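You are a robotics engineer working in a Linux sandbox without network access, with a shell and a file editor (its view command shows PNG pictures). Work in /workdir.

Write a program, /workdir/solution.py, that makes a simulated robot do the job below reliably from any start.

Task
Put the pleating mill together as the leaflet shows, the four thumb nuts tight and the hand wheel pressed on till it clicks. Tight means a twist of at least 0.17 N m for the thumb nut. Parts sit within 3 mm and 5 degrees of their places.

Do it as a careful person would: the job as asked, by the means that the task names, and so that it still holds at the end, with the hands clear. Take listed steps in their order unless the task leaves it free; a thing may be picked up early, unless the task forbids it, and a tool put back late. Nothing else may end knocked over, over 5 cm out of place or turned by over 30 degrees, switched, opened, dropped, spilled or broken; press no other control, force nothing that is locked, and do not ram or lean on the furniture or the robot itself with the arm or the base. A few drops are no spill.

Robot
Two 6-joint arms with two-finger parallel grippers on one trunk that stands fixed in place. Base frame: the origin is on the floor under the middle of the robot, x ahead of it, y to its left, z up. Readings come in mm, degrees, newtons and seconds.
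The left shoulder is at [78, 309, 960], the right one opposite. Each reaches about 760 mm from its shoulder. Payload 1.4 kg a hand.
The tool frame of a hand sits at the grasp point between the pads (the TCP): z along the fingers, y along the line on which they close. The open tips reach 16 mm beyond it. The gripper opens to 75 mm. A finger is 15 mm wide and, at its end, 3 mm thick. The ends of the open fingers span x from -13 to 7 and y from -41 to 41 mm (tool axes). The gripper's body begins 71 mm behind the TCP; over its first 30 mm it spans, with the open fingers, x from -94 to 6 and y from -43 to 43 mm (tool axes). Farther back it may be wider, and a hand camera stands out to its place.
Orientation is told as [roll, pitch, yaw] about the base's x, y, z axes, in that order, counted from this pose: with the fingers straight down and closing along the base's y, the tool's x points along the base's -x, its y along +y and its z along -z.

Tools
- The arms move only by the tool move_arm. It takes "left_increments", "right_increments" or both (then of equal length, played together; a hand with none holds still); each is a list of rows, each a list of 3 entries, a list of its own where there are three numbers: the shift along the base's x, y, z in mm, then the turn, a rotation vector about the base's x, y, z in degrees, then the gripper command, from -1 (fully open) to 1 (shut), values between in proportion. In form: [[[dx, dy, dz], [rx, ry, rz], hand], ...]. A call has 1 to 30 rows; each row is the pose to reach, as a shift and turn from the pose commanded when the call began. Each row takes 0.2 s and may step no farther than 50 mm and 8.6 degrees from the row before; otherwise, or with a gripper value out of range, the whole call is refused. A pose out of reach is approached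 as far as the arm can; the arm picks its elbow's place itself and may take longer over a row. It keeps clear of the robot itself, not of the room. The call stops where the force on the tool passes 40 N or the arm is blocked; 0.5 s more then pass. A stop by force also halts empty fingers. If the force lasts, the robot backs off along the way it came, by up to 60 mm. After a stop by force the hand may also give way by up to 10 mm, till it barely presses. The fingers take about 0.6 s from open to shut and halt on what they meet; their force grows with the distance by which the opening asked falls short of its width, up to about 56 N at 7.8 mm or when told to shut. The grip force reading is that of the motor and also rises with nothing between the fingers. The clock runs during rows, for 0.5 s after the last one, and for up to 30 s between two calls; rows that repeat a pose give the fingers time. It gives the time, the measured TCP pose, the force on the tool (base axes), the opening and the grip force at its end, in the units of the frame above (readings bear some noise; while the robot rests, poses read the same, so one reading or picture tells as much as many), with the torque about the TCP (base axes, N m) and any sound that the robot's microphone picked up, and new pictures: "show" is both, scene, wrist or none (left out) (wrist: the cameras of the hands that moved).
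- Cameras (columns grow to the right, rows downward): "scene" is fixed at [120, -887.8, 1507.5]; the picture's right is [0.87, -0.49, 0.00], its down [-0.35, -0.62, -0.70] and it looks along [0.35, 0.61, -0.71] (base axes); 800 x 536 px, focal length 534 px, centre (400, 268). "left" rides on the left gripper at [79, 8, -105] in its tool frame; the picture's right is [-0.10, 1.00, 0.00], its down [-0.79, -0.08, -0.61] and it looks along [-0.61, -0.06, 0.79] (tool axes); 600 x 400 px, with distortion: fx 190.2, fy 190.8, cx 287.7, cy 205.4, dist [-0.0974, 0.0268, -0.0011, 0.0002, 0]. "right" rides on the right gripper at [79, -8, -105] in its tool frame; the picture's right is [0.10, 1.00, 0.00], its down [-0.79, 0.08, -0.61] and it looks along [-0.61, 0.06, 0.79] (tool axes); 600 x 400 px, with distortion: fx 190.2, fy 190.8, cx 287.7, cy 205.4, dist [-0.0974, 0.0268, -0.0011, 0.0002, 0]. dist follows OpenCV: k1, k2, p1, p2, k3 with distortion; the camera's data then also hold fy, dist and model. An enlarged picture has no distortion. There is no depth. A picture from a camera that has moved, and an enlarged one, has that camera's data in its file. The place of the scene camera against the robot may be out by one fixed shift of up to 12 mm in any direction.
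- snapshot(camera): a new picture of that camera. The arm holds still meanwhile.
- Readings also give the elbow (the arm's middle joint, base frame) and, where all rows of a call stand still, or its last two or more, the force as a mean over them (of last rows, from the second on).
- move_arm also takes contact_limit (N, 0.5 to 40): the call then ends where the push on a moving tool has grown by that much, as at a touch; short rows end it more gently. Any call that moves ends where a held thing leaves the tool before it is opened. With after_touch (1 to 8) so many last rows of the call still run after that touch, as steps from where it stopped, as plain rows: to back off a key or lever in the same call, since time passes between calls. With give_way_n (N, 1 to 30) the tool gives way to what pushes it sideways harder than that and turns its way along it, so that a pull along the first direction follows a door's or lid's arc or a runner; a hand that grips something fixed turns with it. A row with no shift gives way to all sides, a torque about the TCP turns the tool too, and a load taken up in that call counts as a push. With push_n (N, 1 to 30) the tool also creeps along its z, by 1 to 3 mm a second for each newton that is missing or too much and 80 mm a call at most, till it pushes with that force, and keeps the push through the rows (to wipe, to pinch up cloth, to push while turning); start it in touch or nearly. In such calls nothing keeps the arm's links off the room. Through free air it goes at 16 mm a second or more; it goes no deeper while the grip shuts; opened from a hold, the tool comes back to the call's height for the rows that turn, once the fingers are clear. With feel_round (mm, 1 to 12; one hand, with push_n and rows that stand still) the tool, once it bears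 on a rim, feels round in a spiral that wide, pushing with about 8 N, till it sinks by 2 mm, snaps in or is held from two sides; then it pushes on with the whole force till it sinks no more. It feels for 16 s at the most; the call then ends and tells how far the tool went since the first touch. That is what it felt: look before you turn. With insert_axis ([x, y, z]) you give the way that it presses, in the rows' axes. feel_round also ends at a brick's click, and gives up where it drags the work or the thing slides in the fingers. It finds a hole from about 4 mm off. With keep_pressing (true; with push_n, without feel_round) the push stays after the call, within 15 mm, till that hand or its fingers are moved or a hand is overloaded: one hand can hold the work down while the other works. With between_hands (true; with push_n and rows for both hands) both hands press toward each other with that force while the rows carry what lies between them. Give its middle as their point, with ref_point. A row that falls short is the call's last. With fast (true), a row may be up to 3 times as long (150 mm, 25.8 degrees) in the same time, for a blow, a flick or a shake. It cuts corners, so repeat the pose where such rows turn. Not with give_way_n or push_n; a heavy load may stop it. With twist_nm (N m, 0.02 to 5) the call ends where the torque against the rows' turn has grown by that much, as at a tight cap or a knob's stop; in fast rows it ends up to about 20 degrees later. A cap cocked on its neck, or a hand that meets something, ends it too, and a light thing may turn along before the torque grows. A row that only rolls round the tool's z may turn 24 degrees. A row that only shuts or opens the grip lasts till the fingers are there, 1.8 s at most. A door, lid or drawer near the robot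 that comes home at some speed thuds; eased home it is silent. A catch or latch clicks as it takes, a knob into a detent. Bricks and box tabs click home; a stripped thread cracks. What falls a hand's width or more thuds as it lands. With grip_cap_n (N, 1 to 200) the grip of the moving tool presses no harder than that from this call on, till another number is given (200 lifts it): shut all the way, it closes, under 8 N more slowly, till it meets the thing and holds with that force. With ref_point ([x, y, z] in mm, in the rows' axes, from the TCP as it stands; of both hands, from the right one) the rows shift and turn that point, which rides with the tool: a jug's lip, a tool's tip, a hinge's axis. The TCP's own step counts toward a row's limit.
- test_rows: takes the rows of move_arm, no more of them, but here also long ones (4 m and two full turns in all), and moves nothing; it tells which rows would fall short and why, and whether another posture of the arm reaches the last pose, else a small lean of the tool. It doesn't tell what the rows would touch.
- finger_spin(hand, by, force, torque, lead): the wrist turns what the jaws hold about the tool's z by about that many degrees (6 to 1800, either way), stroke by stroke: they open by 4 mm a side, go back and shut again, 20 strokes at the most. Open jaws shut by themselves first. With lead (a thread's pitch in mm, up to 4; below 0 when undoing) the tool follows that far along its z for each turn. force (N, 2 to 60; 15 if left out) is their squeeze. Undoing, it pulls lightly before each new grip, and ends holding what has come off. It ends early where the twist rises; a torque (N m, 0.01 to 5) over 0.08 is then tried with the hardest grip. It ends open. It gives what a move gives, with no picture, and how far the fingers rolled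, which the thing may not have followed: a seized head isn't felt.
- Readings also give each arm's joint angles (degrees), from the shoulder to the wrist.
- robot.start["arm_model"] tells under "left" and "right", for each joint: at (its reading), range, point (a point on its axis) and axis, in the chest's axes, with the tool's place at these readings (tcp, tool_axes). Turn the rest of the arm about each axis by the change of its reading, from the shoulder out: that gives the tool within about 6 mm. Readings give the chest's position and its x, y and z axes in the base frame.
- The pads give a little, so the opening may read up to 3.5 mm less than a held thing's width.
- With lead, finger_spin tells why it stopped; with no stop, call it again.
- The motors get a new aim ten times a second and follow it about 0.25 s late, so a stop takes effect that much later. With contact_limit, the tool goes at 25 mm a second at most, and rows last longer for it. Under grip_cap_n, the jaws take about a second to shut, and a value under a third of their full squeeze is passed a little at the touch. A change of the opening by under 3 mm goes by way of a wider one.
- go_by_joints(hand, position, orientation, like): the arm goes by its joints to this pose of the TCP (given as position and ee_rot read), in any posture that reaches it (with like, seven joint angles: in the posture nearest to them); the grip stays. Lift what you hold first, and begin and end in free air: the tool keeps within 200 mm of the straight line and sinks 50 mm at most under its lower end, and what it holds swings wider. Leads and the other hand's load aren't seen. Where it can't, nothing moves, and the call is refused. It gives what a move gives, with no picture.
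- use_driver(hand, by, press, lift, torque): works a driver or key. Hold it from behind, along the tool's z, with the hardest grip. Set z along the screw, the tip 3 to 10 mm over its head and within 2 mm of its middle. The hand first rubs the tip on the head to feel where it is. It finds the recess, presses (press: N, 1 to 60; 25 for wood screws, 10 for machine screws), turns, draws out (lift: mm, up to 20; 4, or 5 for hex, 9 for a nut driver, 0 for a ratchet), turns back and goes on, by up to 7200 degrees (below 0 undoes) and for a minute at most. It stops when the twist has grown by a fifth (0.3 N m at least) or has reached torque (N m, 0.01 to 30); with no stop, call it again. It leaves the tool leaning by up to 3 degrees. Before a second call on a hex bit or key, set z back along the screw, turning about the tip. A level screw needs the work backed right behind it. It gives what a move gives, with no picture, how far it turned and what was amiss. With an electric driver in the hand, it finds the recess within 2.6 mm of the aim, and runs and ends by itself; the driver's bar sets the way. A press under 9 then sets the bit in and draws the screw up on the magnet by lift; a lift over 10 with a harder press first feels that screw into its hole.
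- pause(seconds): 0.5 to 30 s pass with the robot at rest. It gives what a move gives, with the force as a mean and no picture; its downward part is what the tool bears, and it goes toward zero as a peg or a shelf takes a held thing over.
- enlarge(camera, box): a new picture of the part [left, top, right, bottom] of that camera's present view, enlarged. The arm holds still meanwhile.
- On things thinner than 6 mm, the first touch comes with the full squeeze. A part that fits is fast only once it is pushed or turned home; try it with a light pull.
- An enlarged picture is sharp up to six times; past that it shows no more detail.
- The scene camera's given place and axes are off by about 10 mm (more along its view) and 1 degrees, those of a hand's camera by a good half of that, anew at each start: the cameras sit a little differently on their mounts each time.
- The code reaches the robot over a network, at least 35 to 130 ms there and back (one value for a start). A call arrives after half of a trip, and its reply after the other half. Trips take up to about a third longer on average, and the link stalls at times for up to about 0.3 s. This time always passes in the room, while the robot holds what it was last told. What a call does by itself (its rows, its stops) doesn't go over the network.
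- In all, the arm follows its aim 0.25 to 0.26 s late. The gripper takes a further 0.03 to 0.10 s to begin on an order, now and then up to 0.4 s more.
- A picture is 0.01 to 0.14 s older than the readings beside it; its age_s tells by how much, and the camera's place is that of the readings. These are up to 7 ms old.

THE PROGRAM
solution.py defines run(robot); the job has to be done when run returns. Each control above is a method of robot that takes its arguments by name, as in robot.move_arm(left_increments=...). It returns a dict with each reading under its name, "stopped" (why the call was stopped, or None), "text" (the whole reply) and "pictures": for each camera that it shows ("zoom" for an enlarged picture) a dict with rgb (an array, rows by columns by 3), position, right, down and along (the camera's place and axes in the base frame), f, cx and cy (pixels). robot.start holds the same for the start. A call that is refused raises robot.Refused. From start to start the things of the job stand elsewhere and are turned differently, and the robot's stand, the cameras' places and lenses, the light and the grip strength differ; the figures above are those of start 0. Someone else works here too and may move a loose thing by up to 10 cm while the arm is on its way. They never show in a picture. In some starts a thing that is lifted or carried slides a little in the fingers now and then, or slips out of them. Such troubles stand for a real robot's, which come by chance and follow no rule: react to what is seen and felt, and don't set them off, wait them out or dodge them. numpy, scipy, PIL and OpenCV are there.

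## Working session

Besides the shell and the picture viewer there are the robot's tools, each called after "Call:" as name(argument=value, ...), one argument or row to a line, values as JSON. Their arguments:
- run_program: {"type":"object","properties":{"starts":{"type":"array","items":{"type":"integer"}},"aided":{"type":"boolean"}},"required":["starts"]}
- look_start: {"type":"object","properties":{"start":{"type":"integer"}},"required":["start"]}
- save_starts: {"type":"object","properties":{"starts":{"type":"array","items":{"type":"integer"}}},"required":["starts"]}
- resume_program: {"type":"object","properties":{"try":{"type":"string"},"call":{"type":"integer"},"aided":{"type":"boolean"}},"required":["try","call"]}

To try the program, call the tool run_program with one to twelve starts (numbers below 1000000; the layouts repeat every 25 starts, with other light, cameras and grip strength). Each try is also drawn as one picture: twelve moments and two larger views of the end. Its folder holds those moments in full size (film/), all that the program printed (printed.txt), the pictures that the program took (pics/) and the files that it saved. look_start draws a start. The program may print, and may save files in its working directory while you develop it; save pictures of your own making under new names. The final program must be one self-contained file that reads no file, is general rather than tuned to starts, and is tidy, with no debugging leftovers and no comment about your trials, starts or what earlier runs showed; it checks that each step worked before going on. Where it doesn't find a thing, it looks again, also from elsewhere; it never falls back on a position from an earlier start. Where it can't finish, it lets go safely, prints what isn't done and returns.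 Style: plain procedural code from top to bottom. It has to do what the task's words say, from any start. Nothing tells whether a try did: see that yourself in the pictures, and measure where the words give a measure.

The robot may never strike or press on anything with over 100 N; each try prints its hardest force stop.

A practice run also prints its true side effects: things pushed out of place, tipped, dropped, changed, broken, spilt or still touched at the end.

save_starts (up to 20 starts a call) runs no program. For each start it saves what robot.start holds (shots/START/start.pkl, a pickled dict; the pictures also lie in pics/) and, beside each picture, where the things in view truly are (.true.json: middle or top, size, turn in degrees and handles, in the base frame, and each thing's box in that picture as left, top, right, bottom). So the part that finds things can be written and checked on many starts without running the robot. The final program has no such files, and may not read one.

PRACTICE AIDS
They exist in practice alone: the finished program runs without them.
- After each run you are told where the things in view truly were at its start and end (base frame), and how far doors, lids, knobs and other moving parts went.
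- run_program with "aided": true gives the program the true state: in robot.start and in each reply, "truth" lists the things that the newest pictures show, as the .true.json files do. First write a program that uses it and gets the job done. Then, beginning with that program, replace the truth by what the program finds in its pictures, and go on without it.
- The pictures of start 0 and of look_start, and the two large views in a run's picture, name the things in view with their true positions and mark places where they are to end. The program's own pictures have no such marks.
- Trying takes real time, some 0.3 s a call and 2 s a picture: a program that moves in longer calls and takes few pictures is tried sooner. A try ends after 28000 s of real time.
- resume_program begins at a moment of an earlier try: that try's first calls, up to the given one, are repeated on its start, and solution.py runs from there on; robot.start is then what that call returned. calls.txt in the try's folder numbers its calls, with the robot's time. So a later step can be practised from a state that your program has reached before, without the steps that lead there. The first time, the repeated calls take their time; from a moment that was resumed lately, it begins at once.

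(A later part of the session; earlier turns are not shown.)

```bash
cd /workdir && ls && cat build.py && wc -l src/*.py && cat src/b_arms.py
```

```text
build.py
dev
ls_truth.py
pics
runs
shots
solution.py
src
start0
"""python build.py [final] [stop=N] [from=RUNDIR:CALL] [extra dev files...] -> solution.py"""
import glob, sys, re, pickle, zlib, base64
final = 'final' in sys.argv
opts = dict(a.split('=') for a in sys.argv[1:] if '=' in a)
text = '\n\n'.join(open(f).read().strip('\n') + '\n' for f in sorted(glob.glob('/workdir/src/[a-z]_*.py')))
if final:
    text = ''.join(l for l in text.splitlines(True) if not l.rstrip().endswith('# dev'))
else:
    text += '\nSTOP = %s\ndef resumed(): assemble()\n' % opts.get('stop', 99)
    for f in sys.argv[1:]:
        if '=' not in f: text += '\n\n' + open(f).read()
    if 'from' in opts:
        d, n = opts['from'].split(':')
        L = pickle.load(open(glob.glob('/workdir/runs/%s*/log.pkl' % d)[0], 'rb'))
        print({k: v[0] for k, v in L['states'].items()})
        text += '\nRESUME = (%d, %r)\n' % (int(n), base64.b64encode(zlib.compress(L['states'][int(n)][1])))
    text += open('/workdir/dev/hooks.py').read()
compile(text, 'solution.py', 'exec')
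open('/workdir/solution.py', 'w').write(text)
print(len(text.splitlines()), 'lines')
   84 src/a_math.py
  205 src/b_arms.py
   63 src/c_shapes.py
  176 src/d_vision.py
  192 src/e_parts.py
  197 src/f_calibration.py
  150 src/g_finding.py
  333 src/h_planning.py
  214 src/i_handling.py
   75 src/z_run.py
 1689 total
# ---------------------------------------------------------------- the arms
# The readings come from the motors. The true pose differs from them by joint offsets, a sag under gravity
# and a shift, which are found from pictures; all poses below are true ones unless they are called read.
# An arm's errors are 6 offsets, 4 sags, 6 for its camera's mount and the tool's 3 in the home posture.

HANDS = ('right', 'left')
SIDE = {'left': 1, 'right': -1}
LIMITS = np.array([[-148, 173], [-88, 118], [2, 175], [-88, 88], [2, 178], [-118, 118]], float)
DOWN = np.diag([-1.0, 1.0, -1.0])
WRIST_TO_TCP = np.array([44, 0, 166.3])
UPPER_ARM, FOREARM, FOREARM_BEND = 264.0, np.hypot(245, 60), np.degrees(np.arctan2(60, 245))
FRICTION_LAG = np.array([0.11, 0.27, 0.12, 0.17, 0.1, 0.1])
FULL_OPENING = 75.0
HOME = np.array([0, 8, 95, 77, 90, 0.0])

job = {}
arms = {}


def tool_turn(yaw, tilt, lean=0.0):
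    """Fingers down, then tilted forward about the line on which they close, leaned along it, and yawed."""
    return rz(yaw) @ rx(lean) @ ry(-tilt) @ DOWN


def arm_axis(hand):
    return np.array([60.0, 300.0 * SIDE[hand], 960.0])


def bearing(hand, p):
    d = np.asarray(p)[:2] - arm_axis(hand)[:2]
    return np.degrees(np.arctan2(d[1], d[0]))


def chain(hand, q):
    """The tool's pose at these joint angles, and the moments of the arm's weight about joints 2 to 5."""
    s, first = SIDE[hand], rz(-SIDE[hand] * q[0])
    shoulder = arm_axis(hand) + 20 * first[:, 0]
    elbow = shoulder + first @ ry(q[1]) @ [0, 0, UPPER_ARM]
    knuckle = elbow + first @ ry(q[1] + q[2] - 90) @ [245, 0, 60]
    link = first @ ry(q[1] + q[2] + q[3] - 180)
    wrist = knuckle - 74 * link[:, 2]
    R = link @ rx(s * (q[4] - 90)) @ rz(s * q[5]) @ DOWN
    points, masses = np.array([shoulder, elbow, knuckle, wrist, wrist + 60 * R[:, 2]]), np.array([0, 1.15, 0.7, 0.5, 0.8])
    levers = [masses[k + 1:] @ (points[k + 1:] - points[k]) for k in range(4)]
    axes = [first[:, 1]] * 3 + [s * link[:, 0]]
    moments = [(lever[0] * axis[1] - lever[1] * axis[0]) / 100 for lever, axis in zip(levers, axes)]
    return pose(wrist + R @ WRIST_TO_TCP, R), np.array([0] + moments + [0])


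def joints_for(hand, T):
    """The joint angles for one pose or a stack of them, and by how much the arm could stretch farther."""
    s, R = SIDE[hand], T[..., :3, :3]
    wrist = T[..., :3, 3] - R @ WRIST_TO_TCP - arm_axis(hand)
    yaw = np.arctan2(wrist[..., 1], wrist[..., 0])
    c, n, M = np.cos(yaw)[..., None], np.sin(yaw)[..., None], R @ DOWN
    ahead, aside, up = c * M[..., 0, :] + n * M[..., 1, :], c * M[..., 1, :] - n * M[..., 0, :], M[..., 2, :]
    pitch = np.arctan2(ahead[..., 2], up[..., 2])
    out, high = norm(wrist[..., :2]) - 20 + 74 * np.sin(pitch), wrist[..., 2] + 74 * np.cos(pitch)
    stretch = np.hypot(out, high)
    fold = np.arccos(np.clip((stretch ** 2 - UPPER_ARM ** 2 - FOREARM ** 2) / (2 * UPPER_ARM * FOREARM), -1, 1))
    rise = np.arctan2(out, high) - np.arctan2(FOREARM * np.sin(fold), UPPER_ARM + FOREARM * np.cos(fold))
    angles = [-s * yaw, rise, fold, pitch - rise - fold, -s * np.arcsin(np.clip(aside[..., 2], -1, 1)),
              s * np.arctan2(aside[..., 0], aside[..., 1])]
    q = np.degrees(np.stack(angles, -1)) + [0, 0, FOREARM_BEND, 180 - FOREARM_BEND, 90, 0]
    return q, UPPER_ARM + FOREARM - stretch


def bent(hand, q, errors):
    return q + errors[:6] + np.r_[0, errors[6:10], 0] * chain(hand, q)[1]


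def shift_of(hand, errors):
    return errors[16:] + chain(hand, HOME)[0][:3, 3] - chain(hand, bent(hand, HOME, errors))[0][:3, 3]


def true_pose(hand, q):
    """Where the tool is when the motors read q."""
    return shifted(chain(hand, bent(hand, q, arms[hand]['errors']))[0], arms[hand]['shift'])


def motor_joints(hand, T):
    errors = arms[hand]['errors']
    q = joints_for(hand, shifted(T, -arms[hand]['shift']))[0]
    guess = 2 * q - bent(hand, q, errors)
    return guess + q - bent(hand, guess, errors)


def room_to_move(hand, T):
    """At least 0 where the arm reaches the pose or poses T with something to spare, in mm and degrees."""
    room = np.inf
    for shift, offsets in ((np.zeros(3), 0), (arms[hand]['shift'], arms[hand]['errors'][:6])):
        q, slack = joints_for(hand, T - pose(shift) + np.eye(4))
        spare = np.minimum(q - offsets - LIMITS[:, 0], LIMITS[:, 1] - q + offsets).min(-1)
        room = np.minimum(room, np.minimum(2 * (spare - 4), slack - 4))
    return room


def read_pose(hand, reply):
    turned = Rotation.from_euler('xyz', reply[hand + '_ee_rot'], degrees=True).as_matrix()
    return pose(reply[hand + '_position'], turned @ DOWN)


def picture_pose(picture):
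    u, _, v = np.linalg.svd(np.c_[picture['right'], picture['down'], picture['along']])
    return pose(picture['position'], u @ v)


def note(reply):
    """Keeps the newest readings."""
    job['reply'] = reply
    for hand in HANDS:
        arms[hand]['read'] = joints_for(hand, read_pose(hand, reply))[0]
    return reply['stopped'] if 'stopped' in reply else None


def tool_pose(hand):
    return true_pose(hand, arms[hand]['read'])


def opening_of(hand):
    return job['reply'][hand + '_grip_width']


def start_arms(robot):
    for hand in HANDS:
        lens = robot.start['pictures'][hand]
        arms[hand] = {'errors': np.zeros(19), 'shift': np.zeros(3), 'lag': np.zeros(6), 'told': None, 'opening': FULL_OPENING,
                      'held': None, 'lens': lens, 'mount': inv(read_pose(hand, robot.start)) @ picture_pose(lens)}
    job['robot'] = robot
    note(robot.start)


def between(A, B, share):
    """A pose on the way from A to B; the wrist goes straight, which keeps it within reach."""
    R = turn(turn_of(B[:3, :3] @ A[:3, :3].T) * share) @ A[:3, :3]
    a, b = apply(A, -WRIST_TO_TCP), apply(B, -WRIST_TO_TCP)
    return pose(a + (b - a) * share + R @ WRIST_TO_TCP, R)


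def distance(A, B):
    return norm(A[:3, 3] - B[:3, 3]), norm(turn_of(A[:3, :3] @ B[:3, :3].T))


def eased(count, ramp):
    """Shares of a way, row by row, that start and end softly so that the arm does not swing."""
    return np.cumsum(np.convolve(np.ones(count), np.ones(ramp))) / (count * ramp)


def straight(A, B, step=42.0, swing=7.0):
    """Rows from A to B."""
    length, angle = distance(A, B)
    count, pace = int(max(length / step, angle / swing)) + 1, max(length, 4 * angle)
    ramp = 5 if pace / count > 15 and pace > 50 else 3 if pace / count > 6 else 1
    return [between(A, B, share) for share in eased(count, ramp)]


def grip_value(opening):
    return float(np.clip(1 - 2 * opening / FULL_OPENING, -1, 1))


def follow(hand, path, opening=None, pressing=False, **options):
    """Takes the tool through the poses, one in each row; gives the reason if it was stopped.

    Each joint is told to go farther than it should by what friction holds it back. A move counts from where
    the arm has come to rest, but after one with pressing from what it was told, since something may hold it up."""
    arm = arms[hand]
    joints = arm['read'] if arm['told'] is None else arm['told']
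    aims, openings = [chain(hand, joints + FRICTION_LAG * arm['lag'])[0]], [None]
    for T, width in zip(path, np.broadcast_to(arm['opening'] if opening is None else opening, len(path))):
        q = motor_joints(hand, T)
        arm['lag'], joints = np.clip(arm['lag'] + (q - joints) / 0.04, -1, 1), q
        last, aim = aims[-1], chain(hand, q + FRICTION_LAG * arm['lag'])[0]
        count = int(np.max(np.divide(distance(last, aim), [48, 8.3]))) + 1
        aims += [between(last, aim, (k + 1) / count) for k in range(count)]
        openings += [width] * count
    arm['told'] = None
    for first in range(0, len(aims) - 1, 30):
        start, rows = aims[first], []
        for T, arm['opening'] in zip(aims[first + 1:first + 31], openings[first + 1:]):
            rows.append([(T[:3, 3] - start[:3, 3]).tolist(), turn_of(T[:3, :3] @ start[:3, :3].T).tolist(), grip_value(arm['opening'])])
        stopped = note(job['robot'].move_arm(**{hand + '_increments': rows}, show='none', **options))
        if stopped:
            return stopped
    arm['told'] = joints if pressing else None
    return None


def aimed_pose(hand):
    return tool_pose(hand) if arms[hand]['told'] is None else true_pose(hand, arms[hand]['told'])


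def move(hand, poses, step=42.0, swing=7.0, **options):
    """Goes straight from pose to pose."""
    poses = [aimed_pose(hand)] + list(poses)
    return follow(hand, [T for A, B in zip(poses[:-1], poses[1:]) for T in straight(A, B, step, swing)], **options)


def set_opening(hand, opening, **options):
    arms[hand]['opening'] = opening
    rows = [[[0, 0, 0], [0, 0, 0], grip_value(opening)]]
    return note(job['robot'].move_arm(**{hand + '_increments': rows}, show='none', **options))


def wait(seconds):
    note(job['robot'].pause(seconds=seconds))
```

```bash
cd /workdir && cat src/i_handling.py src/z_run.py
```

```text
# ---------------------------------------------------------------- picking up and putting down

def come_down(hand, T):
    """Comes to T from above and always from the same side, so that friction and play act the same way each time.

    What they leave over is kept as the arm's bias, and made up for in the next move of this kind."""
    arm, goal = arms[hand], arms[hand]['bias'] @ T
    above = chain(hand, joints_for(hand, raised(hand, goal, 7))[0] + [0.55, 0, 0, 0, 0.5, 0.5])[0]
    stopped = follow(hand, straight(aimed_pose(hand), above) + [above] + [between(above, goal, share) for share in eased(3, 2)], pressing=True)
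    arm['bias'] = np.eye(4) if stopped else goal @ inv(tool_pose(hand))
    return stopped


def sink(hand, poses, pace, **options):
    """Goes on down from there through the poses."""
    return move(hand, [arms[hand]['bias'] @ T for T in poses], pace, pressing=True, **options)


def let_arm_rest(hand):
    if room_to_move(hand, tool_pose(hand)) < 45:
        wait(0.7)


def forget(thing):
    say('forget', thing['kind'], thing['T'][:3, 3])  # dev
    job['things'] = [other for other in job['things'] if other is not thing]


def recheck(view, thing, reach):
    """Brings a loose part's pose up to date, or forgets the part if it is gone. Gives how far it lay from where it was expected."""
    others, before = solids(others_than(thing)), thing['T']
    if share_in_sight(view, SHAPES[thing['kind']], before, others) < 0.5:
        return 0
    T, score = search_near(view, thing['kind'], before, others, reach)
    say('recheck', thing['kind'], offset(before, T), score, np.array(job['why']))  # dev
    if score < 0.27:
        forget(thing)
        return np.inf
    thing['T'] = T
    return norm(corners_of(thing) - apply(before, SHAPES[thing['kind']]['corners'])).max()


def is_clear(hand, T, opening, things):
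    return room_to_move(hand, T) > -3 and headroom(T, hand_points(hand, opening), height_maps(things), floor=TABLE)[0, 0] > -1


def way_out(T):
    """The steepest direction along the pads."""
    return unit(np.array([0, 0, 1]) - T[2, 1] * T[:3, 1])


def is_holding(hand):
    return arms[hand]['held'] is not None and -5 < opening_of(hand) - arms[hand]['held']['width'] < 4


def held_solid(hand):
    held = arms[hand]['held']
    return SHAPES[held['kind']], tool_pose(hand) @ held['grip']


def fit_held(hand, views, wide):
    """Finds how the part sits between the pads; gives the share of its edges that were seen where they should be."""
    held, tool = arms[hand]['held'], views[0]['tool']
    shape, T, others = SHAPES[held['kind']], tool @ held['grip'], solids(others_than())
    R = np.kron(np.eye(2), held['grip'][:3, :3])
    stiffness = R.T @ np.diag(1 / np.square([3, 0.4, 3, 1, 5, 1] if wide else [0.7, 0.2, 0.7, 0.3, 1, 0.3])) @ R
    if wide:
        poses = [tool @ pose([0, 0, 6], ry(angle)) @ pose([0, 0, -6]) @ held['grip'] for angle in span(wide, 3)]
        moves = grid(span(wide, 1.0), [0], span(wide, 1.0)) @ tool[:3, :3].T
        T, _ = best_match(views[0], shape, poses, moves, others, slack=3)
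    T, share, _ = fit_shape(views, shape, T, stiffness, others, (7, 6, 5, 4, 3, 2.5, 2, 2), tool @ held['grip'])
    say('held', offset(inv(held['grip']), inv(T) @ tool), share)  # dev
    if share > 0.25:
        held['grip'] = inv(tool) @ T
    return share


def look_at_held(hand):
    shape, T = held_solid(hand)
    return look_at(hand, arms[hand]['held']['kind'], T, 8)


def pick(plan):
    """Takes up the part as planned. Gives False where things are not as expected, so that it is planned anew."""
    hand, thing, opening = plan['hand'], plan['thing'], plan['openings'][0]
    relative = inv(thing['T']) @ plan['tools'][0]
    if travel(hand, raised(hand, plan['tools'][0], 50), opening):
        return False
    let_arm_rest(hand)
    view = look_at(hand, thing['kind'], thing['T'], 40)
    if recheck(view, thing, 12) > 14:
        return False
    for other in others_than(thing):
        if other['state'] == 'loose' and norm(other['T'][:2, 3] - thing['T'][:2, 3]) < 70:
            recheck(view, other, 12)
    T = thing['T'] @ relative
    if not is_clear(hand, T, opening, others_than(thing)):
        return False
    near = shifted(T, 10 * way_out(T))
    above = inv(thing['T']) @ raised(hand, near, max(corners_of(thing)[:, 2].max() + 19 - near[2, 3], 1))
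    near = inv(thing['T']) @ near
    if come_down(hand, thing['T'] @ above) or recheck(look_at(hand, thing['kind'], thing['T']), thing, 4) > 6:
        return False
    if distance(tool_pose(hand), thing['T'] @ above)[0] > 0.8 and come_down(hand, thing['T'] @ above):
        return False
    T = thing['T'] @ relative
    stopped = sink(hand, [thing['T'] @ near, T], 6)
    say('at grasp', offset(T, tool_pose(hand)), job['reply'][hand + '_force'])  # dev
    if not stopped:
        set_opening(hand, plan['width'] - (4 if thing['kind'] == 'tray' else 11))
        grip = inv(plan['grasp']) if plan.get('askew') else inv(tool_pose(hand)) @ T @ inv(plan['grasp'])
        grip = pose(grip[:3, 3] * [1, 0, 1] + inv(plan['grasp'])[:3, 3] * [0, 1, 0], plan['grasp'][:3, :3].T)
        arms[hand]['held'] = thing
        thing.update(state='held', grip=grip, width=plan['width'])
        say('shut', opening_of(hand), job['reply'][hand + '_grasp_force'])  # dev
    if stopped or not is_holding(hand):
        let_go(hand, opening, 'loose')
        return False
    move(hand, [raised(hand, tool_pose(hand), 25)])
    return is_holding(hand) and fit_held(hand, [look_at_held(hand)], 4) > 0.25


def let_go(hand, opening, state):
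    """Opens the fingers and takes them up and away."""
    thing, T = arms[hand]['held'], tool_pose(hand)
    if thing is not None:
        thing.update(T=T @ thing['grip'], state=state)
    arms[hand].update(held=None, told=None)
    set_opening(hand, opening)
    T = shifted(tool_pose(hand), 12 * way_out(T))
    move(hand, [T, raised(hand, T, 25)], step=12)


def put_down(hand, T, opening):
    """Sets the held part down on the table in the pose T."""
    held = arms[hand]['held']
    if travel(hand, raised(hand, T @ inv(held['grip']), 30)) or not is_holding(hand):
        return False
    fit_held(hand, [look_at_held(hand)], 4)
    goal = T @ inv(held['grip'])
    come_down(hand, shifted(goal, [0, 0, 6]))
    sink(hand, [goal], 2.5)
    say('put', offset(goal, tool_pose(hand)))  # dev
    let_go(hand, opening, 'loose')
    held.update(T=pose([*held['T'][:2, 3], T[2, 3]], T[:3, :3]), relays=held.get('relays', 0) + 1)
    return True


# ---------------------------------------------------------------- putting parts into the mill

def sight(hand, seat, mill, wide):
    """Looks at the held part and the mill together; gives the mill's pose as it appears from here."""
    shape, T = held_solid(hand)
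    entry = shifted(mill @ seat, [0, 0, ENTRIES[arms[hand]['held']['kind']][0] - 12])
    views = [look(hand, np.vstack([apply(T, shape['corners']), apply(entry, shape['corners'])]), 10)]
    if wide:
        views.append(look(hand, np.vstack([apply(mill, SHAPES['base']['corners']), apply(T, shape['corners'])])))
    others = [(shape, T)] + [(SHAPES[thing['kind']], mill @ thing['seat']) for thing in job['things'] if thing['state'] == 'placed']
    before = mill  # dev
    if wide:
        mill = fit_shape(views[1:], SHAPES['base'], mill, [4, 4, 4, 0.7, 0.7, 0.7], others, (9, 7, 6, 5, 4, 3, 2))[0]
    spread = [2, 2, 2, 0.4, 0.4, 0.4] if wide else [0.8, 0.8, 0.5, 0.05, 0.05, 0.1]
    mill, share, count = fit_shape(views, SHAPES['base'], mill, spread, others, (6, 5, 4, 3, 2.5, 2, 2))
    say('mill', offset(before, mill), share, count)  # dev
    fit_held(hand, views[:1], 4 if wide else 0)
    return mill


def line_up(hand, seat, mill, height, tolerance):
    """Brings the held part over its seat at this height, by sight."""
    held = arms[hand]['held']
    for _ in range(5):
        if come_down(hand, mill @ shifted(seat, [0, 0, height]) @ inv(held['grip'])) or not is_holding(hand):
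            return None
        mill = sight(hand, seat, mill, False)
        error = offset(mill @ shifted(seat, [0, 0, height]), tool_pose(hand) @ held['grip'])
        say('line up', error)  # dev
        if norm(error[:2]) < tolerance and abs(error[2]) < 1.5 and norm(error[3:]) < 0.7:
            break
    return mill


def lower(hand, line, height, pace, **options):
    """Lowers the held part along the line to this height; gives the height that it has come to."""
    grip = arms[hand]['held']['grip']
    sink(hand, [shifted(line, height * line[:3, 2]) @ inv(grip)], pace, **options)
    error = offset(line, tool_pose(hand) @ grip)
    say('lower', height, error, job['reply'][hand + '_force'])  # dev
    return error[2]


def insert(hand, seat, drop, opening):
    """Lowers the held part into its seat, and lets go drop above it."""
    held = arms[hand]['held']
    entry = ENTRIES[held['kind']][0]
    if travel(hand, job['mill'] @ shifted(seat, [0, 0, max(entry, drop) + 10]) @ inv(held['grip'])) or not is_holding(hand):
        return False
    let_arm_rest(hand)
    mill = sight(hand, seat, job['mill'], True)
    for attempt in range(4):
        mill = line_up(hand, seat, mill, max(entry, drop) + 3, 0.4)
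        if mill is None:
            return False
        height = max(entry - 6, drop - 1)
        reached = lower(hand, mill @ seat, height, 2)
        if reached < height + 3 and height > drop - 1:
            reached = lower(hand, mill @ seat, drop - 1, 4.5, contact_limit=20)
        sight(hand, seat, mill, False)  # dev
        if reached < drop + 2.5:
            let_go(hand, opening, 'placed')
            look_at(hand, held['kind'], held['T'], 30)  # dev
            held.update(seat=seat, T=job['mill'] @ seat)
            return True
    return False
# ---------------------------------------------------------------- the job

STEPS = ([('cheek', (0, y, 0)) for y in (43, -43)] + [('steel roller', (0, 0, 23.7)), ('brass roller', (0, 0, 49.1)), ('feed block', (-44, 0, 0))]
         + [('side guide', (-44, y, 36)) for y in (23, -23)] + [('tray', (46.5, 0, 0))] + [('pressure bar', (0, y, 58)) for y in (43, -43)]
         + [('spring', (x, y, 70)) for x, y in POSTS] + [('top plate', (0, 0, 90))] + [('thumb nut', (x, y, 100)) for x, y in POSTS]
         + [('hand wheel', (0, -66, 23.7))])


def look_at_fingers(hand):
    lens = arms[hand]['lens']
    return enlarged(hand, np.array([-0.62, -0.29, 0.62, 0.54]) * lens['f'] + [lens['cx'], lens['cy']] * 2)


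def get_ready():
    """Finds how the cameras sit, where the mill stands and how the arms err."""
    job.update(sightings=[], things=[])
    for hand, T in (('left', pose([330, 400, 960], tool_turn(10, 5))), ('right', pose([420, -110, 990], tool_turn(8, 15)))):
        views = [look_at_fingers(hand)]
        move(hand, [T], opening=22)
        error, share = fit_camera_mount(views + [look_at_fingers(hand)])
        say('mount', hand, error, share)  # dev
        arms[hand]['mount error'] = arms[hand]['errors'][10:16] = error
    set_opening('right', FULL_OPENING)
    view = look_wide('right')
    T, share = find_base(view, red_places(view), span(42, 6))
    say('base', T[:3, 3], turn_of(T), share)  # dev
    job['mill'] = pose([T[0, 3], T[1, 3], BASE_TOP], rz(yaw_of(T)))
    note_sighting(view, T)
    calibrate_arm('right', 5)
    park('right')
    calibrate_arm('left', 5)
    arms['left']['parked'] = False
    job['things'] = [{'kind': 'base', 'T': job['mill'], 'state': 'fixed'}]
    say('mill', job['mill'][:3, 3], yaw_of(job['mill']), arms['right']['errors'], arms['left']['errors'], job['misses'].std(0))  # dev


def do_step(kind, seat):
    for attempt in range(6):
        if not things_of(kind, 'loose'):
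            survey()
        plan = plan_step(kind, seat)
        if plan is None:
            return False
        hand = plan['hand']
        say('PLAN', kind, hand, plan['direct'], plan['cost'], plan['width'], plan['grasp'][:3, 3], [(T[:3, 3], round(tilt_of(T)), round(room_to_move(hand, T))) for T in plan['tools']], plan['openings'])  # dev
        if not pick(plan):
            if arms[hand]['held'] is not None:
                return False
            continue
        T = plan['tools'][1] @ inv(plan['grasp'])
        if not plan['direct']:
            if not put_down(hand, T, plan['openings'][1]):
                return False
            continue
        T = inv(job['mill']) @ T
        return insert(hand, pose(seat[:3, 3], T[:3, :3]), T[2, 3] - seat[2, 3], plan['openings'][1])
    return False


def assemble():
    for kind, p in STEPS[job['done']:]:
        mark(kind)  # dev
        if job['done'] >= STOP: return  # dev
        if not do_step(kind, pose(p)):
            print('Not done:', kind)
            return
        job['done'] += 1


def run(robot):
    start_arms(robot)
    get_ready()
    survey()
    job['done'] = 0
    assemble()
```

```bash
cd /workdir && cat src/h_planning.py
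```

```text
# ---------------------------------------------------------------- keeping clear of things

MAP_CORNER, MAP_SIZE = np.array([120, -850]), np.array([760, 1450])
MARGINS = (1.5, 3, 5, 8, 12)
CRUISE = TABLE + 72


def surface_points(hulls, gap):
    points = []
    for corners in hulls:
        for a, b, c in corners[ConvexHull(corners).simplices]:
            n = int(3 * max(norm(b - a), norm(c - a), norm(c - b)) / gap) + 1
            shares = grid(np.arange(n + 1), np.arange(n + 1)) / n
            points.append(a + shares[shares.sum(1) < 1.001] @ [b - a, c - a])
    points = np.vstack([np.vstack(hulls)] + points)
    return points[np.unique(np.floor(points / gap), axis=0, return_index=True)[1]]


def hand_points(hand, opening):
    """Points all over the hand in the tool's frame; the fourth number picks the margin that each one needs."""
    if 'skin' not in arms[hand]:
        hulls = FINGERS[1]['hulls']
        finger = np.vstack([hulls[0], surface_points(hulls[:1], 4), surface_points(hulls[1:], 7)])
        palm = np.vstack([PALMS[hand]['corners'], surface_points(PALMS[hand]['hulls'], 9)])
        arms[hand]['skin'] = np.c_[finger, finger[:, 2] < -22], palm[palm[:, 2] > -140]
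    finger, palm = arms[hand]['skin']
    finger = finger + [0, opening / 2, 0, 0]
    return np.vstack([finger, finger * [1, -1, 1, 1], np.c_[palm, np.full(len(palm), 2)]])


def load_points(hand):
    """The same for the hand as it is now, with what it holds."""
    points, held = hand_points(hand, opening_of(hand)), arms[hand]['held']
    if held is not None:
        part = apply(held['grip'], surface_points(SHAPES[held['kind']]['hulls'], 6))
        points = np.vstack([points, np.c_[part, np.zeros(len(part))]])
    return points


def height_maps(things):
    """For each margin, how high a point has to be over each place to keep that far from the things."""
    ground = np.zeros(MAP_SIZE, np.float32)
    hulls = [apply(T, corners) for shape, T in solids(things) for corners in shape['hulls']]
    for points in sorted(hulls, key=lambda points: points[:, 2].max()):
        cells = np.round((points[:, :2] - MAP_CORNER)[:, ::-1] * 8).astype(np.int32)
        cv2.fillConvexPoly(ground, cv2.convexHull(cells), float(points[:, 2].max()), shift=3)
    discs = [cv2.getStructuringElement(cv2.MORPH_ELLIPSE, (2 * int(margin) + 1,) * 2) for margin in MARGINS]
    return np.array([cv2.dilate(ground, disc) + margin for disc, margin in zip(discs, MARGINS)])


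def headroom(poses, points, maps, levels=(0,), floor=TABLE + 2.4):
    """For each level of margins and each pose, how far the points could sink; below 0 they are too near to something."""
    poses, rooms = np.float32(poses).reshape(-1, 4, 4), []
    xyz, classes = np.float32(np.c_[points[:, :3], np.ones(len(points))].T), points[:, 3].astype(np.int32)
    for first in range(0, max(len(poses), 1), 300):
        x, y, z = (poses[first:first + 300, axis] @ xyz for axis in range(3))
        cells = (np.clip(x - MAP_CORNER[0] + 0.5, 0, MAP_SIZE[0] - 1).astype(np.int32) * MAP_SIZE[1]
                 + np.clip(y - MAP_CORNER[1] + 0.5, 0, MAP_SIZE[1] - 1).astype(np.int32))
        over_floor = (z - floor - 1.5 * classes).min(1)
        rooms.append([np.minimum((z - maps.ravel()[cells + np.minimum(classes + level, 4) * MAP_SIZE.prod()]).min(1), over_floor)
                      for level in levels])
    return np.concatenate(rooms, 1)


def raised(hand, T, height):
    """The pose T that much higher, tilted outward if the arm would not reach it otherwise."""
    wanted, angle = min(room_to_move(hand, T), 12), np.radians(bearing(hand, T[:3, 3]))
    poses = np.array([pose(T[:3, 3] + [0, 0, height], turn([tilt * np.sin(angle), -tilt * np.cos(angle), 0]) @ T[:3, :3])
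                      for tilt in range(20)])
    return poses[np.argmax(np.minimum(room_to_move(hand, poses), wanted))]


def swing(hand, A, B):
    """Rows from A to B along which each joint turns evenly."""
    a, b = joints_for(hand, A)[0], joints_for(hand, B)[0]
    way = [chain(hand, a + (b - a) * share)[0] for share in np.linspace(0, 1, 13)]
    count = int(12 * np.max(np.divide([distance(*pair) for pair in zip(way[:-1], way[1:])], [44, 7.8]))) + 1
    return [chain(hand, a + (b - a) * share)[0] for share in eased(count, 4 if count > 2 else 2)]


def travel(hand, goal, opening=None):
    """Goes up, over everything and down to the goal; the other arm gets out of the way first."""
    other = HANDS[hand == 'right']
    if not arms[other].get('parked', True):
        park(other)
    arms[hand].update(parked=False, bias=np.eye(4), told=None)
    start, maps = tool_pose(hand), height_maps(others_than())
    opening = arms[hand]['opening'] if opening is None else opening
    points = np.vstack([load_points(hand), hand_points(hand, opening)])
    floor = CRUISE if distance(start, goal)[0] > 70 else TABLE + 15
    lifts = np.maximum(-headroom([start, goal], points, maps, (3,), floor)[0], 0)
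    for _ in range(12):
        A, B = raised(hand, start, lifts[0]), raised(hand, goal, lifts[1])
        over = swing(hand, A, B)
        rooms = headroom(over, points, maps, (3,), floor - 12)[0]
        if rooms.min() > -1:
            break
        share = (rooms.argmin() + 0.5) / len(over)
        lifts += (3 - rooms.min()) * np.minimum(2 * np.array([1 - share, share]), 1)
    up = straight(start, A) if lifts[0] > 1 else []
    down = straight(B, goal) if lifts[1] > 1 else []
    return follow(hand, up + over + down, [arms[hand]['opening']] * len(up) + [opening] * len(over + down))


def park(hand):
    travel(hand, pose([330, 400 * SIDE[hand], 960], tool_turn(10 * SIDE[hand], 5)))
    arms[hand]['parked'] = True


# ---------------------------------------------------------------- choosing grasps
# A part is gripped by one of its boxes: middle, half sizes, and the axes along which the fingers may close.
# A box without depth stands for the side of a cylinder.

GRIP_BOXES = {
    'cheek': [((x, 0, 29), (13.8, 9, 29), 'yz') for x in (-21.2, 21.2)] + [((x, 0, 52), (13.8, 9, 6), 'x') for x in (-21.2, 21.2)],
    'steel roller': [((0, 0, 0), (12.7, 30, 0), 'x')],
    'brass roller': [((0, 0, 0), (12.7, 30, 0), 'x')],
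    'feed block': [((0, 0, 18), (27.8, 29, 18), 'xyz')],
    'side guide': [((0, 0, 8), (23, 6, 8), 'xyz')],
    'tray': [((0, 0, 11), (20.5, 27.5, 10.5), 'y'), ((0, 0, 11), (25, 23, 10.5), 'x')],
    'pressure bar': [((0, 0, 6), (35, 9, 6), 'xyz')],
    'spring': [((0, 0, 10), (0, 7.5, 10), 'y'), ((0, 0, 10), (5, 5, 10), 'z')],
    'top plate': [((0, 0, 14), (0, 7.5, 10), 'y')],
    'thumb nut': [((0, 0, 10.5), (0, 11.6, 5.5), 'y'), ((0, 0, 8), (5, 5, 8), 'z')],
    'hand wheel': [((0, 0, 0), (20.3, 9, 0), 'x'), ((0, 0, 0), (14, 9, 14), 'y')],
}
HALF_TURNS = [np.eye(4), pose(R=rz(180))]
ROLLS = [pose(R=ry(angle)) for angle in span(36, 6)]
SPINS = [pose(R=rz(angle)) for angle in range(0, 360, 10)]
SYMMETRIES = {'spring': SPINS, 'thumb nut': SPINS, 'steel roller': ROLLS, 'hand wheel': ROLLS,
              'brass roller': [A @ B for A in HALF_TURNS for B in ROLLS]}
ENTRIES = {  # how high over its seat a part first meets the mill, and from how high it may slide home by itself
    'cheek': (102, 0), 'steel roller': (39, 15), 'brass roller': (16, 7.5), 'feed block': (46, 5), 'side guide': (10, 0), 'tray': (6, 25),
    'pressure bar': (44, 0), 'spring': (32, 0), 'top plate': (12, 0), 'thumb nut': (2, 0), 'hand wheel': (2, 0)}
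GRASPS = {}


def penetrates(shape, points, depth=0.0):
    """For each set of points, whether one of them lies in the shape."""
    result = np.zeros(len(points), bool)
    low, high = shape['corners'].min(0) - 2, shape['corners'].max(0) + 2
    row, column = np.nonzero(np.all((points > low) & (points < high), -1))
    for planes in shape['solids']:
        result[row[(points[row, column] @ planes[:, :3].T + planes[:, 3]).max(1) < -depth]] = True
    return result


def box_grasps(middle, half, axis, up):
    """Tool poses that close on the box along this axis from above, and what speaks against each."""
    y = np.eye(3)[axis]
    frame = pose(middle, np.c_[np.cross(y, up), y, up])
    a, width, b = np.abs(frame[:3, :3].T @ half) * [1, 2, 1]
    face = grid(np.linspace(-a, a, int(a) + 1), [0], np.linspace(-b, b, int(b * (1 if a else 2)) + 1))
    choices = grid(span(a + 3, 6 if a > 8 else 3), np.arange(max(-b - 9, b - 26) + 1.5, b - 3, 2.5), span(48, 4), [0, 180])
    poses = np.array([pose([u, 0, w], tool_turn(0, tilt) @ rz(flip)) @ pose([0, 0, -16]) for u, w, tilt, flip in choices])
    x, _, z = np.einsum('nji,npj->inp', poses[:, :3, :3], face - poses[:, None, :3, 3])
    touch = (x > -7.5) & (x < 6) & (np.abs(z) < 16)
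    count = np.maximum(touch.sum(1), 1)
    mid_x, mid_z = (x * touch).sum(1) / count, (z * touch).sum(1) / count
    spread = np.sqrt((touch * ((x - mid_x[:, None]) ** 2 + (z - mid_z[:, None]) ** 2)).sum(1) / count)
    depth = np.minimum(16 - mid_z, 1.3 * np.minimum(6 - mid_x, mid_x + 7.5))
    keep = (spread > 1.6) & (depth > 2.4) & (choices[:, 2] * np.cos(np.radians(choices[:, 3])) > -38)
    return frame @ poses[keep], np.full(keep.sum(), width), 10 / spread[keep] + 14 / depth[keep] + max(width - 60, 0) / 2 + 1.5 * (axis == 0 and 0 < b < 10)


def grasps_of(kind, up=(0, 0, 1)):
    """All grasps on a part whose axis up points upward, as tool poses in its frame, widths and costs."""
    key, shape = (kind, tuple(up)), SHAPES[kind]
    if key not in GRASPS:
        found = [box_grasps(middle, np.array(half), 'xyz'.index(axis), np.array(up, float))
                 for middle, half, axes in GRIP_BOXES[kind] for axis in axes if not up['xyz'.index(axis)]]
        poses, widths, costs = (np.concatenate(column) for column in zip(*found))
        if kind == 'top plate':
            poses, widths, costs = np.concatenate([spin @ poses for spin in SPINS[:18]]), np.tile(widths, 18), np.tile(costs, 18)
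        lever = poses[:, :3, 3] + 8 * poses[:, :3, 2] - shape['corners'].mean(0)
        costs = costs + 0.04 * norm(np.cross(lever, up))
        lowest = ((poses[:, :3, :3] @ FINGERS[1]['hulls'][0].T + poses[:, :3, 3:]).transpose(0, 2, 1) @ up).min(1)
        costs[lowest < (shape['corners'] @ up).min() + 2.5] = np.inf
        keep = np.zeros(len(poses), bool)
        for width in np.unique(widths):
            points, rows = hand_points('right', width + 3.5), np.flatnonzero((widths == width) & np.isfinite(costs))
            points = np.c_[points[points[:, 2] > -75, :3], np.ones(np.sum(points[:, 2] > -75))]
            for some in np.array_split(rows, len(rows) // 500 + 1):
                keep[some] = ~penetrates(shape, (poses[some, :3] @ points.T).transpose(0, 2, 1), -1.2)
        GRASPS[key] = poses[keep], widths[keep], costs[keep]
    return GRASPS[key]


def tilt_of(T):
    return np.degrees(np.arccos(np.clip(-T[..., 2, 2], -1, 1)))


def reach_costs(hand, poses, rise=0.0):
    """What speaks against each tool pose as far as the arm goes; with rise it has to move well there and that much higher."""
    room = room_to_move(hand, poses)
    if rise:
        room = np.minimum(room, room_to_move(hand, poses + pose([0, 0, rise]) - np.eye(4))) - 4
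    tilt = tilt_of(poses)
    cost = 0.025 * tilt + (0.01 if rise else 0.004) * np.maximum(tilt - 26, 0) ** 2 + 0.008 * np.maximum(26 - room, 0) ** 2
    return np.where((room >= 0) & (tilt < 56), cost + 1.5 * np.abs(poses[..., 2, 1]), np.inf)


def crowding_costs(hand, poses, widths, maps, gaps):
    """What speaks against each tool pose as far as the things around go, and the opening that suits there."""
    costs, openings = np.full(len(poses), np.inf), np.zeros(len(poses))
    for width in np.unique(widths):
        for gap, penalty in gaps:
            rows, opening = np.flatnonzero((widths == width) & (costs > penalty)), min(width + 2 * gap, FULL_OPENING)
            free = headroom(poses[rows], hand_points(hand, opening), maps, (0, 1, 2)) >= 0
            cost = penalty + np.array([np.inf, 3, 1, 0])[free.sum(0)]
            openings[rows] = np.where(cost < costs[rows], opening, openings[rows])
            costs[rows] = np.minimum(cost, costs[rows])
    return costs, openings


def best_grasp(hand, grasps, sites, limit=np.inf):
    """The cheapest grasp that works at every site. A site offers several part poses, each at a cost of its own.

    Gives the cost, the grasp, its width, and for each site the tool's pose and opening."""
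    poses, widths, costs = grasps
    tools = [site['tools'] if 'tools' in site else np.array(site['poses'])[:, None] @ poses for site in sites]
    tables = [reach_costs(hand, tool, site['rise']) + np.reshape(site['costs'], (-1, 1)) for tool, site in zip(tools, sites)]
    openings = [np.full(table.shape, np.nan) for table in tables]
    while True:
        choices, totals = [table.argmin(0) for table in tables], costs + sum(table.min(0) for table in tables)
        order = np.argsort(totals)[:150]
        order = order[totals[order] < limit]
        if not len(order):
            return None
        k = order[0]
        if not any(np.isnan(opening[choice[k], k]) for opening, choice in zip(openings, choices)):
            return {'cost': totals[k], 'hand': hand, 'grasp': poses[k], 'width': widths[k],
                    'tools': [tool[choice[k], k] for tool, choice in zip(tools, choices)],
                    'openings': [opening[choice[k], k] for opening, choice in zip(openings, choices)]}
        for site, tool, table, opening, choice in zip(sites, tools, tables, openings, choices):
            some = order[np.isnan(opening[choice[order], order]) & np.isfinite(sum(table.min(0)[order] for table in tables))]
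            extra, opening[choice[some], some] = crowding_costs(hand, tool[choice[some], some], widths[some], site['maps'], site['gaps'])
            table[choice[some], some] += extra


def cheapest(plans):
    return min([plan for plan in plans if plan], key=lambda plan: plan['cost'], default=None)


def pick_site(thing):
    poses = [thing['T'] @ same for same in SYMMETRIES.get(thing['kind'], HALF_TURNS)]
    return {'poses': poses, 'costs': 0, 'rise': 0, 'maps': height_maps(others_than(thing)), 'gaps': ((10, 0), (5, 1))}


def seat_site(kind, seat):
    """The seat, and for parts that find the last of the way by themselves also places above it."""
    entry, drop = ENTRIES[kind]
    heights, sames = np.arange(0, drop + 1, 2.5), SYMMETRIES.get(kind, HALF_TURNS)
    poses = [shifted(job['mill'] @ seat @ same, [0, 0, height]) for height in heights for same in sames]
    return {'poses': poses, 'costs': np.repeat(0.3 * heights, len(sames)), 'rise': entry + 10,
            'maps': height_maps(others_than()), 'gaps': ((4, 0), (2.5, 0.7))}


def free_places(thing, hands):
    """Open places on the table that both of the hands reach with ease."""
    radius = norm(SHAPES[thing['kind']]['corners'][:, :2]).max()
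    room = cv2.distanceTransform(np.uint8(height_maps(others_than(thing))[0] < TABLE), cv2.DIST_L2, 5)
    places = grid(np.arange(315 + radius, 560, 8), np.arange(-560, 240, 8.0))
    room = room[tuple((places - MAP_CORNER).astype(int).T)] - radius
    far = np.max([norm(places - arm_axis(hand)[:2]) for hand in hands], 0)
    merit, chosen = np.where(room > 10, np.minimum(room, 50) - 0.3 * np.maximum(np.abs(far - 420) - 50, 0), -np.inf), []
    while len(chosen) < 5 and np.isfinite(merit.max()):
        chosen.append(places[merit.argmax()])
        merit[norm(places - chosen[-1]) < 45] = -np.inf
    return chosen


def stage_site(thing, hand, final):
    """Places to put the part down, each at the cost of taking it up from there with the final grasp."""
    poses = np.array([pose([x, y, TABLE], rz(yaw)) for x, y in free_places(thing, {hand, final['hand']}) for yaw in range(0, 360, 15)])
    site = pick_site(thing)
    tools = poses @ final['grasp']
    costs = reach_costs(final['hand'], tools) + crowding_costs(final['hand'], tools, np.full(len(tools), final['width']), site['maps'], site['gaps'])[0]
    period = (KINDS[thing['kind']][2] or 15) // 15
    costs = np.repeat(costs.reshape(-1, 24 // period, period).min(1)[:, None], 24 // period, 1).ravel()
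    return dict(site, poses=poses[np.isfinite(costs)], costs=costs[np.isfinite(costs)], gaps=((6, 0), (3, 1)))


def askew_site(thing, grasps):
    """Picks in which the pads meet the part at a slant and turn it their way as they close."""
    site = pick_site(thing)
    tools = (np.array(site['poses'])[:, None] @ grasps[0])[:, None]
    slants = grid(span(45, 15) if KINDS[thing['kind']][2] else [0], span(20, 10))
    pads, level = tools[..., :3, 3] + 8 * tools[..., :3, 2], np.cross(tools[..., :3, 1], [0, 0, 1])
    turns = slants[:, 0, None, None] * np.array([0, 0, 1]) + slants[:, 1, None, None] * level
    R = Rotation.from_rotvec(turns.reshape(-1, 3), degrees=True).as_matrix().reshape(*turns.shape, 3) @ tools[..., :3, :3]
    tools = np.repeat(tools, len(slants), 1)
    tools[..., :3, :3], tools[..., :3, 3] = R, pads - 8 * R[..., 2]
    return {'tools': tools.reshape(-1, *tools.shape[2:]), 'costs': np.tile(2 + np.abs(slants) @ [0.04, 0.12], len(tools)), 'rise': 0,
            'maps': height_maps(others_than()), 'gaps': ((11, 0), (18, 0.2), (28, 0.4), (6, 1))}


def relay_plan(hand, thing, final, limit, askew):
    """Brings the part to where the final grasp can take it."""
    grasps = grasps_of(thing['kind'])
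    if norm(thing['T'][:2, 3] - arm_axis(hand)[:2]) > 740:
        return None
    if askew:
        grasps = [column[(tilt_of(grasps[0]) > 20) & (grasps[0][:, 2, 0] < 0)] for column in grasps]
    site = askew_site(thing, grasps) if askew else pick_site(thing)
    tools = site['tools'] if askew else np.array(site['poses'])[:, None] @ grasps[0]
    keep, stage = np.isfinite(reach_costs(hand, tools).min(0)), stage_site(thing, hand, final)
    if not keep.any() or not len(stage['poses']):
        return None
    return best_grasp(hand, [column[keep] for column in grasps], [dict(site, tools=tools[:, keep]), stage], limit)


def plan_step(kind, seat):
    """The best way to get a part of this kind toward its seat: straight there, or first to a better place on the table."""
    grasps, site = grasps_of(kind), seat_site(kind, seat)
    final = cheapest(best_grasp(hand, grasps, [site]) for hand in HANDS)
    if final is None:
        return None
    best, limit = None, np.inf
    things = sorted(things_of(kind, 'loose'), key=lambda thing: norm(thing['T'][:2, 3] - arm_axis(final['hand'])[:2]))
    for thing in things:
        for hand in HANDS:
            plan = best_grasp(hand, grasps, [pick_site(thing), site], limit)
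            if plan:
                best, limit = dict(plan, thing=thing, direct=True), plan['cost']
    for askew, least in ((False, 5), (True, 10)):
        for thing in things:
            for hand in HANDS:
                extra = final['cost'] - 2 + 6 * thing.get('relays', 0)
                plan = relay_plan(hand, thing, final, limit - extra, askew) if limit - extra > least else None
                if plan:
                    best, limit = dict(plan, thing=thing, direct=False), plan['cost'] + extra
    return best
```

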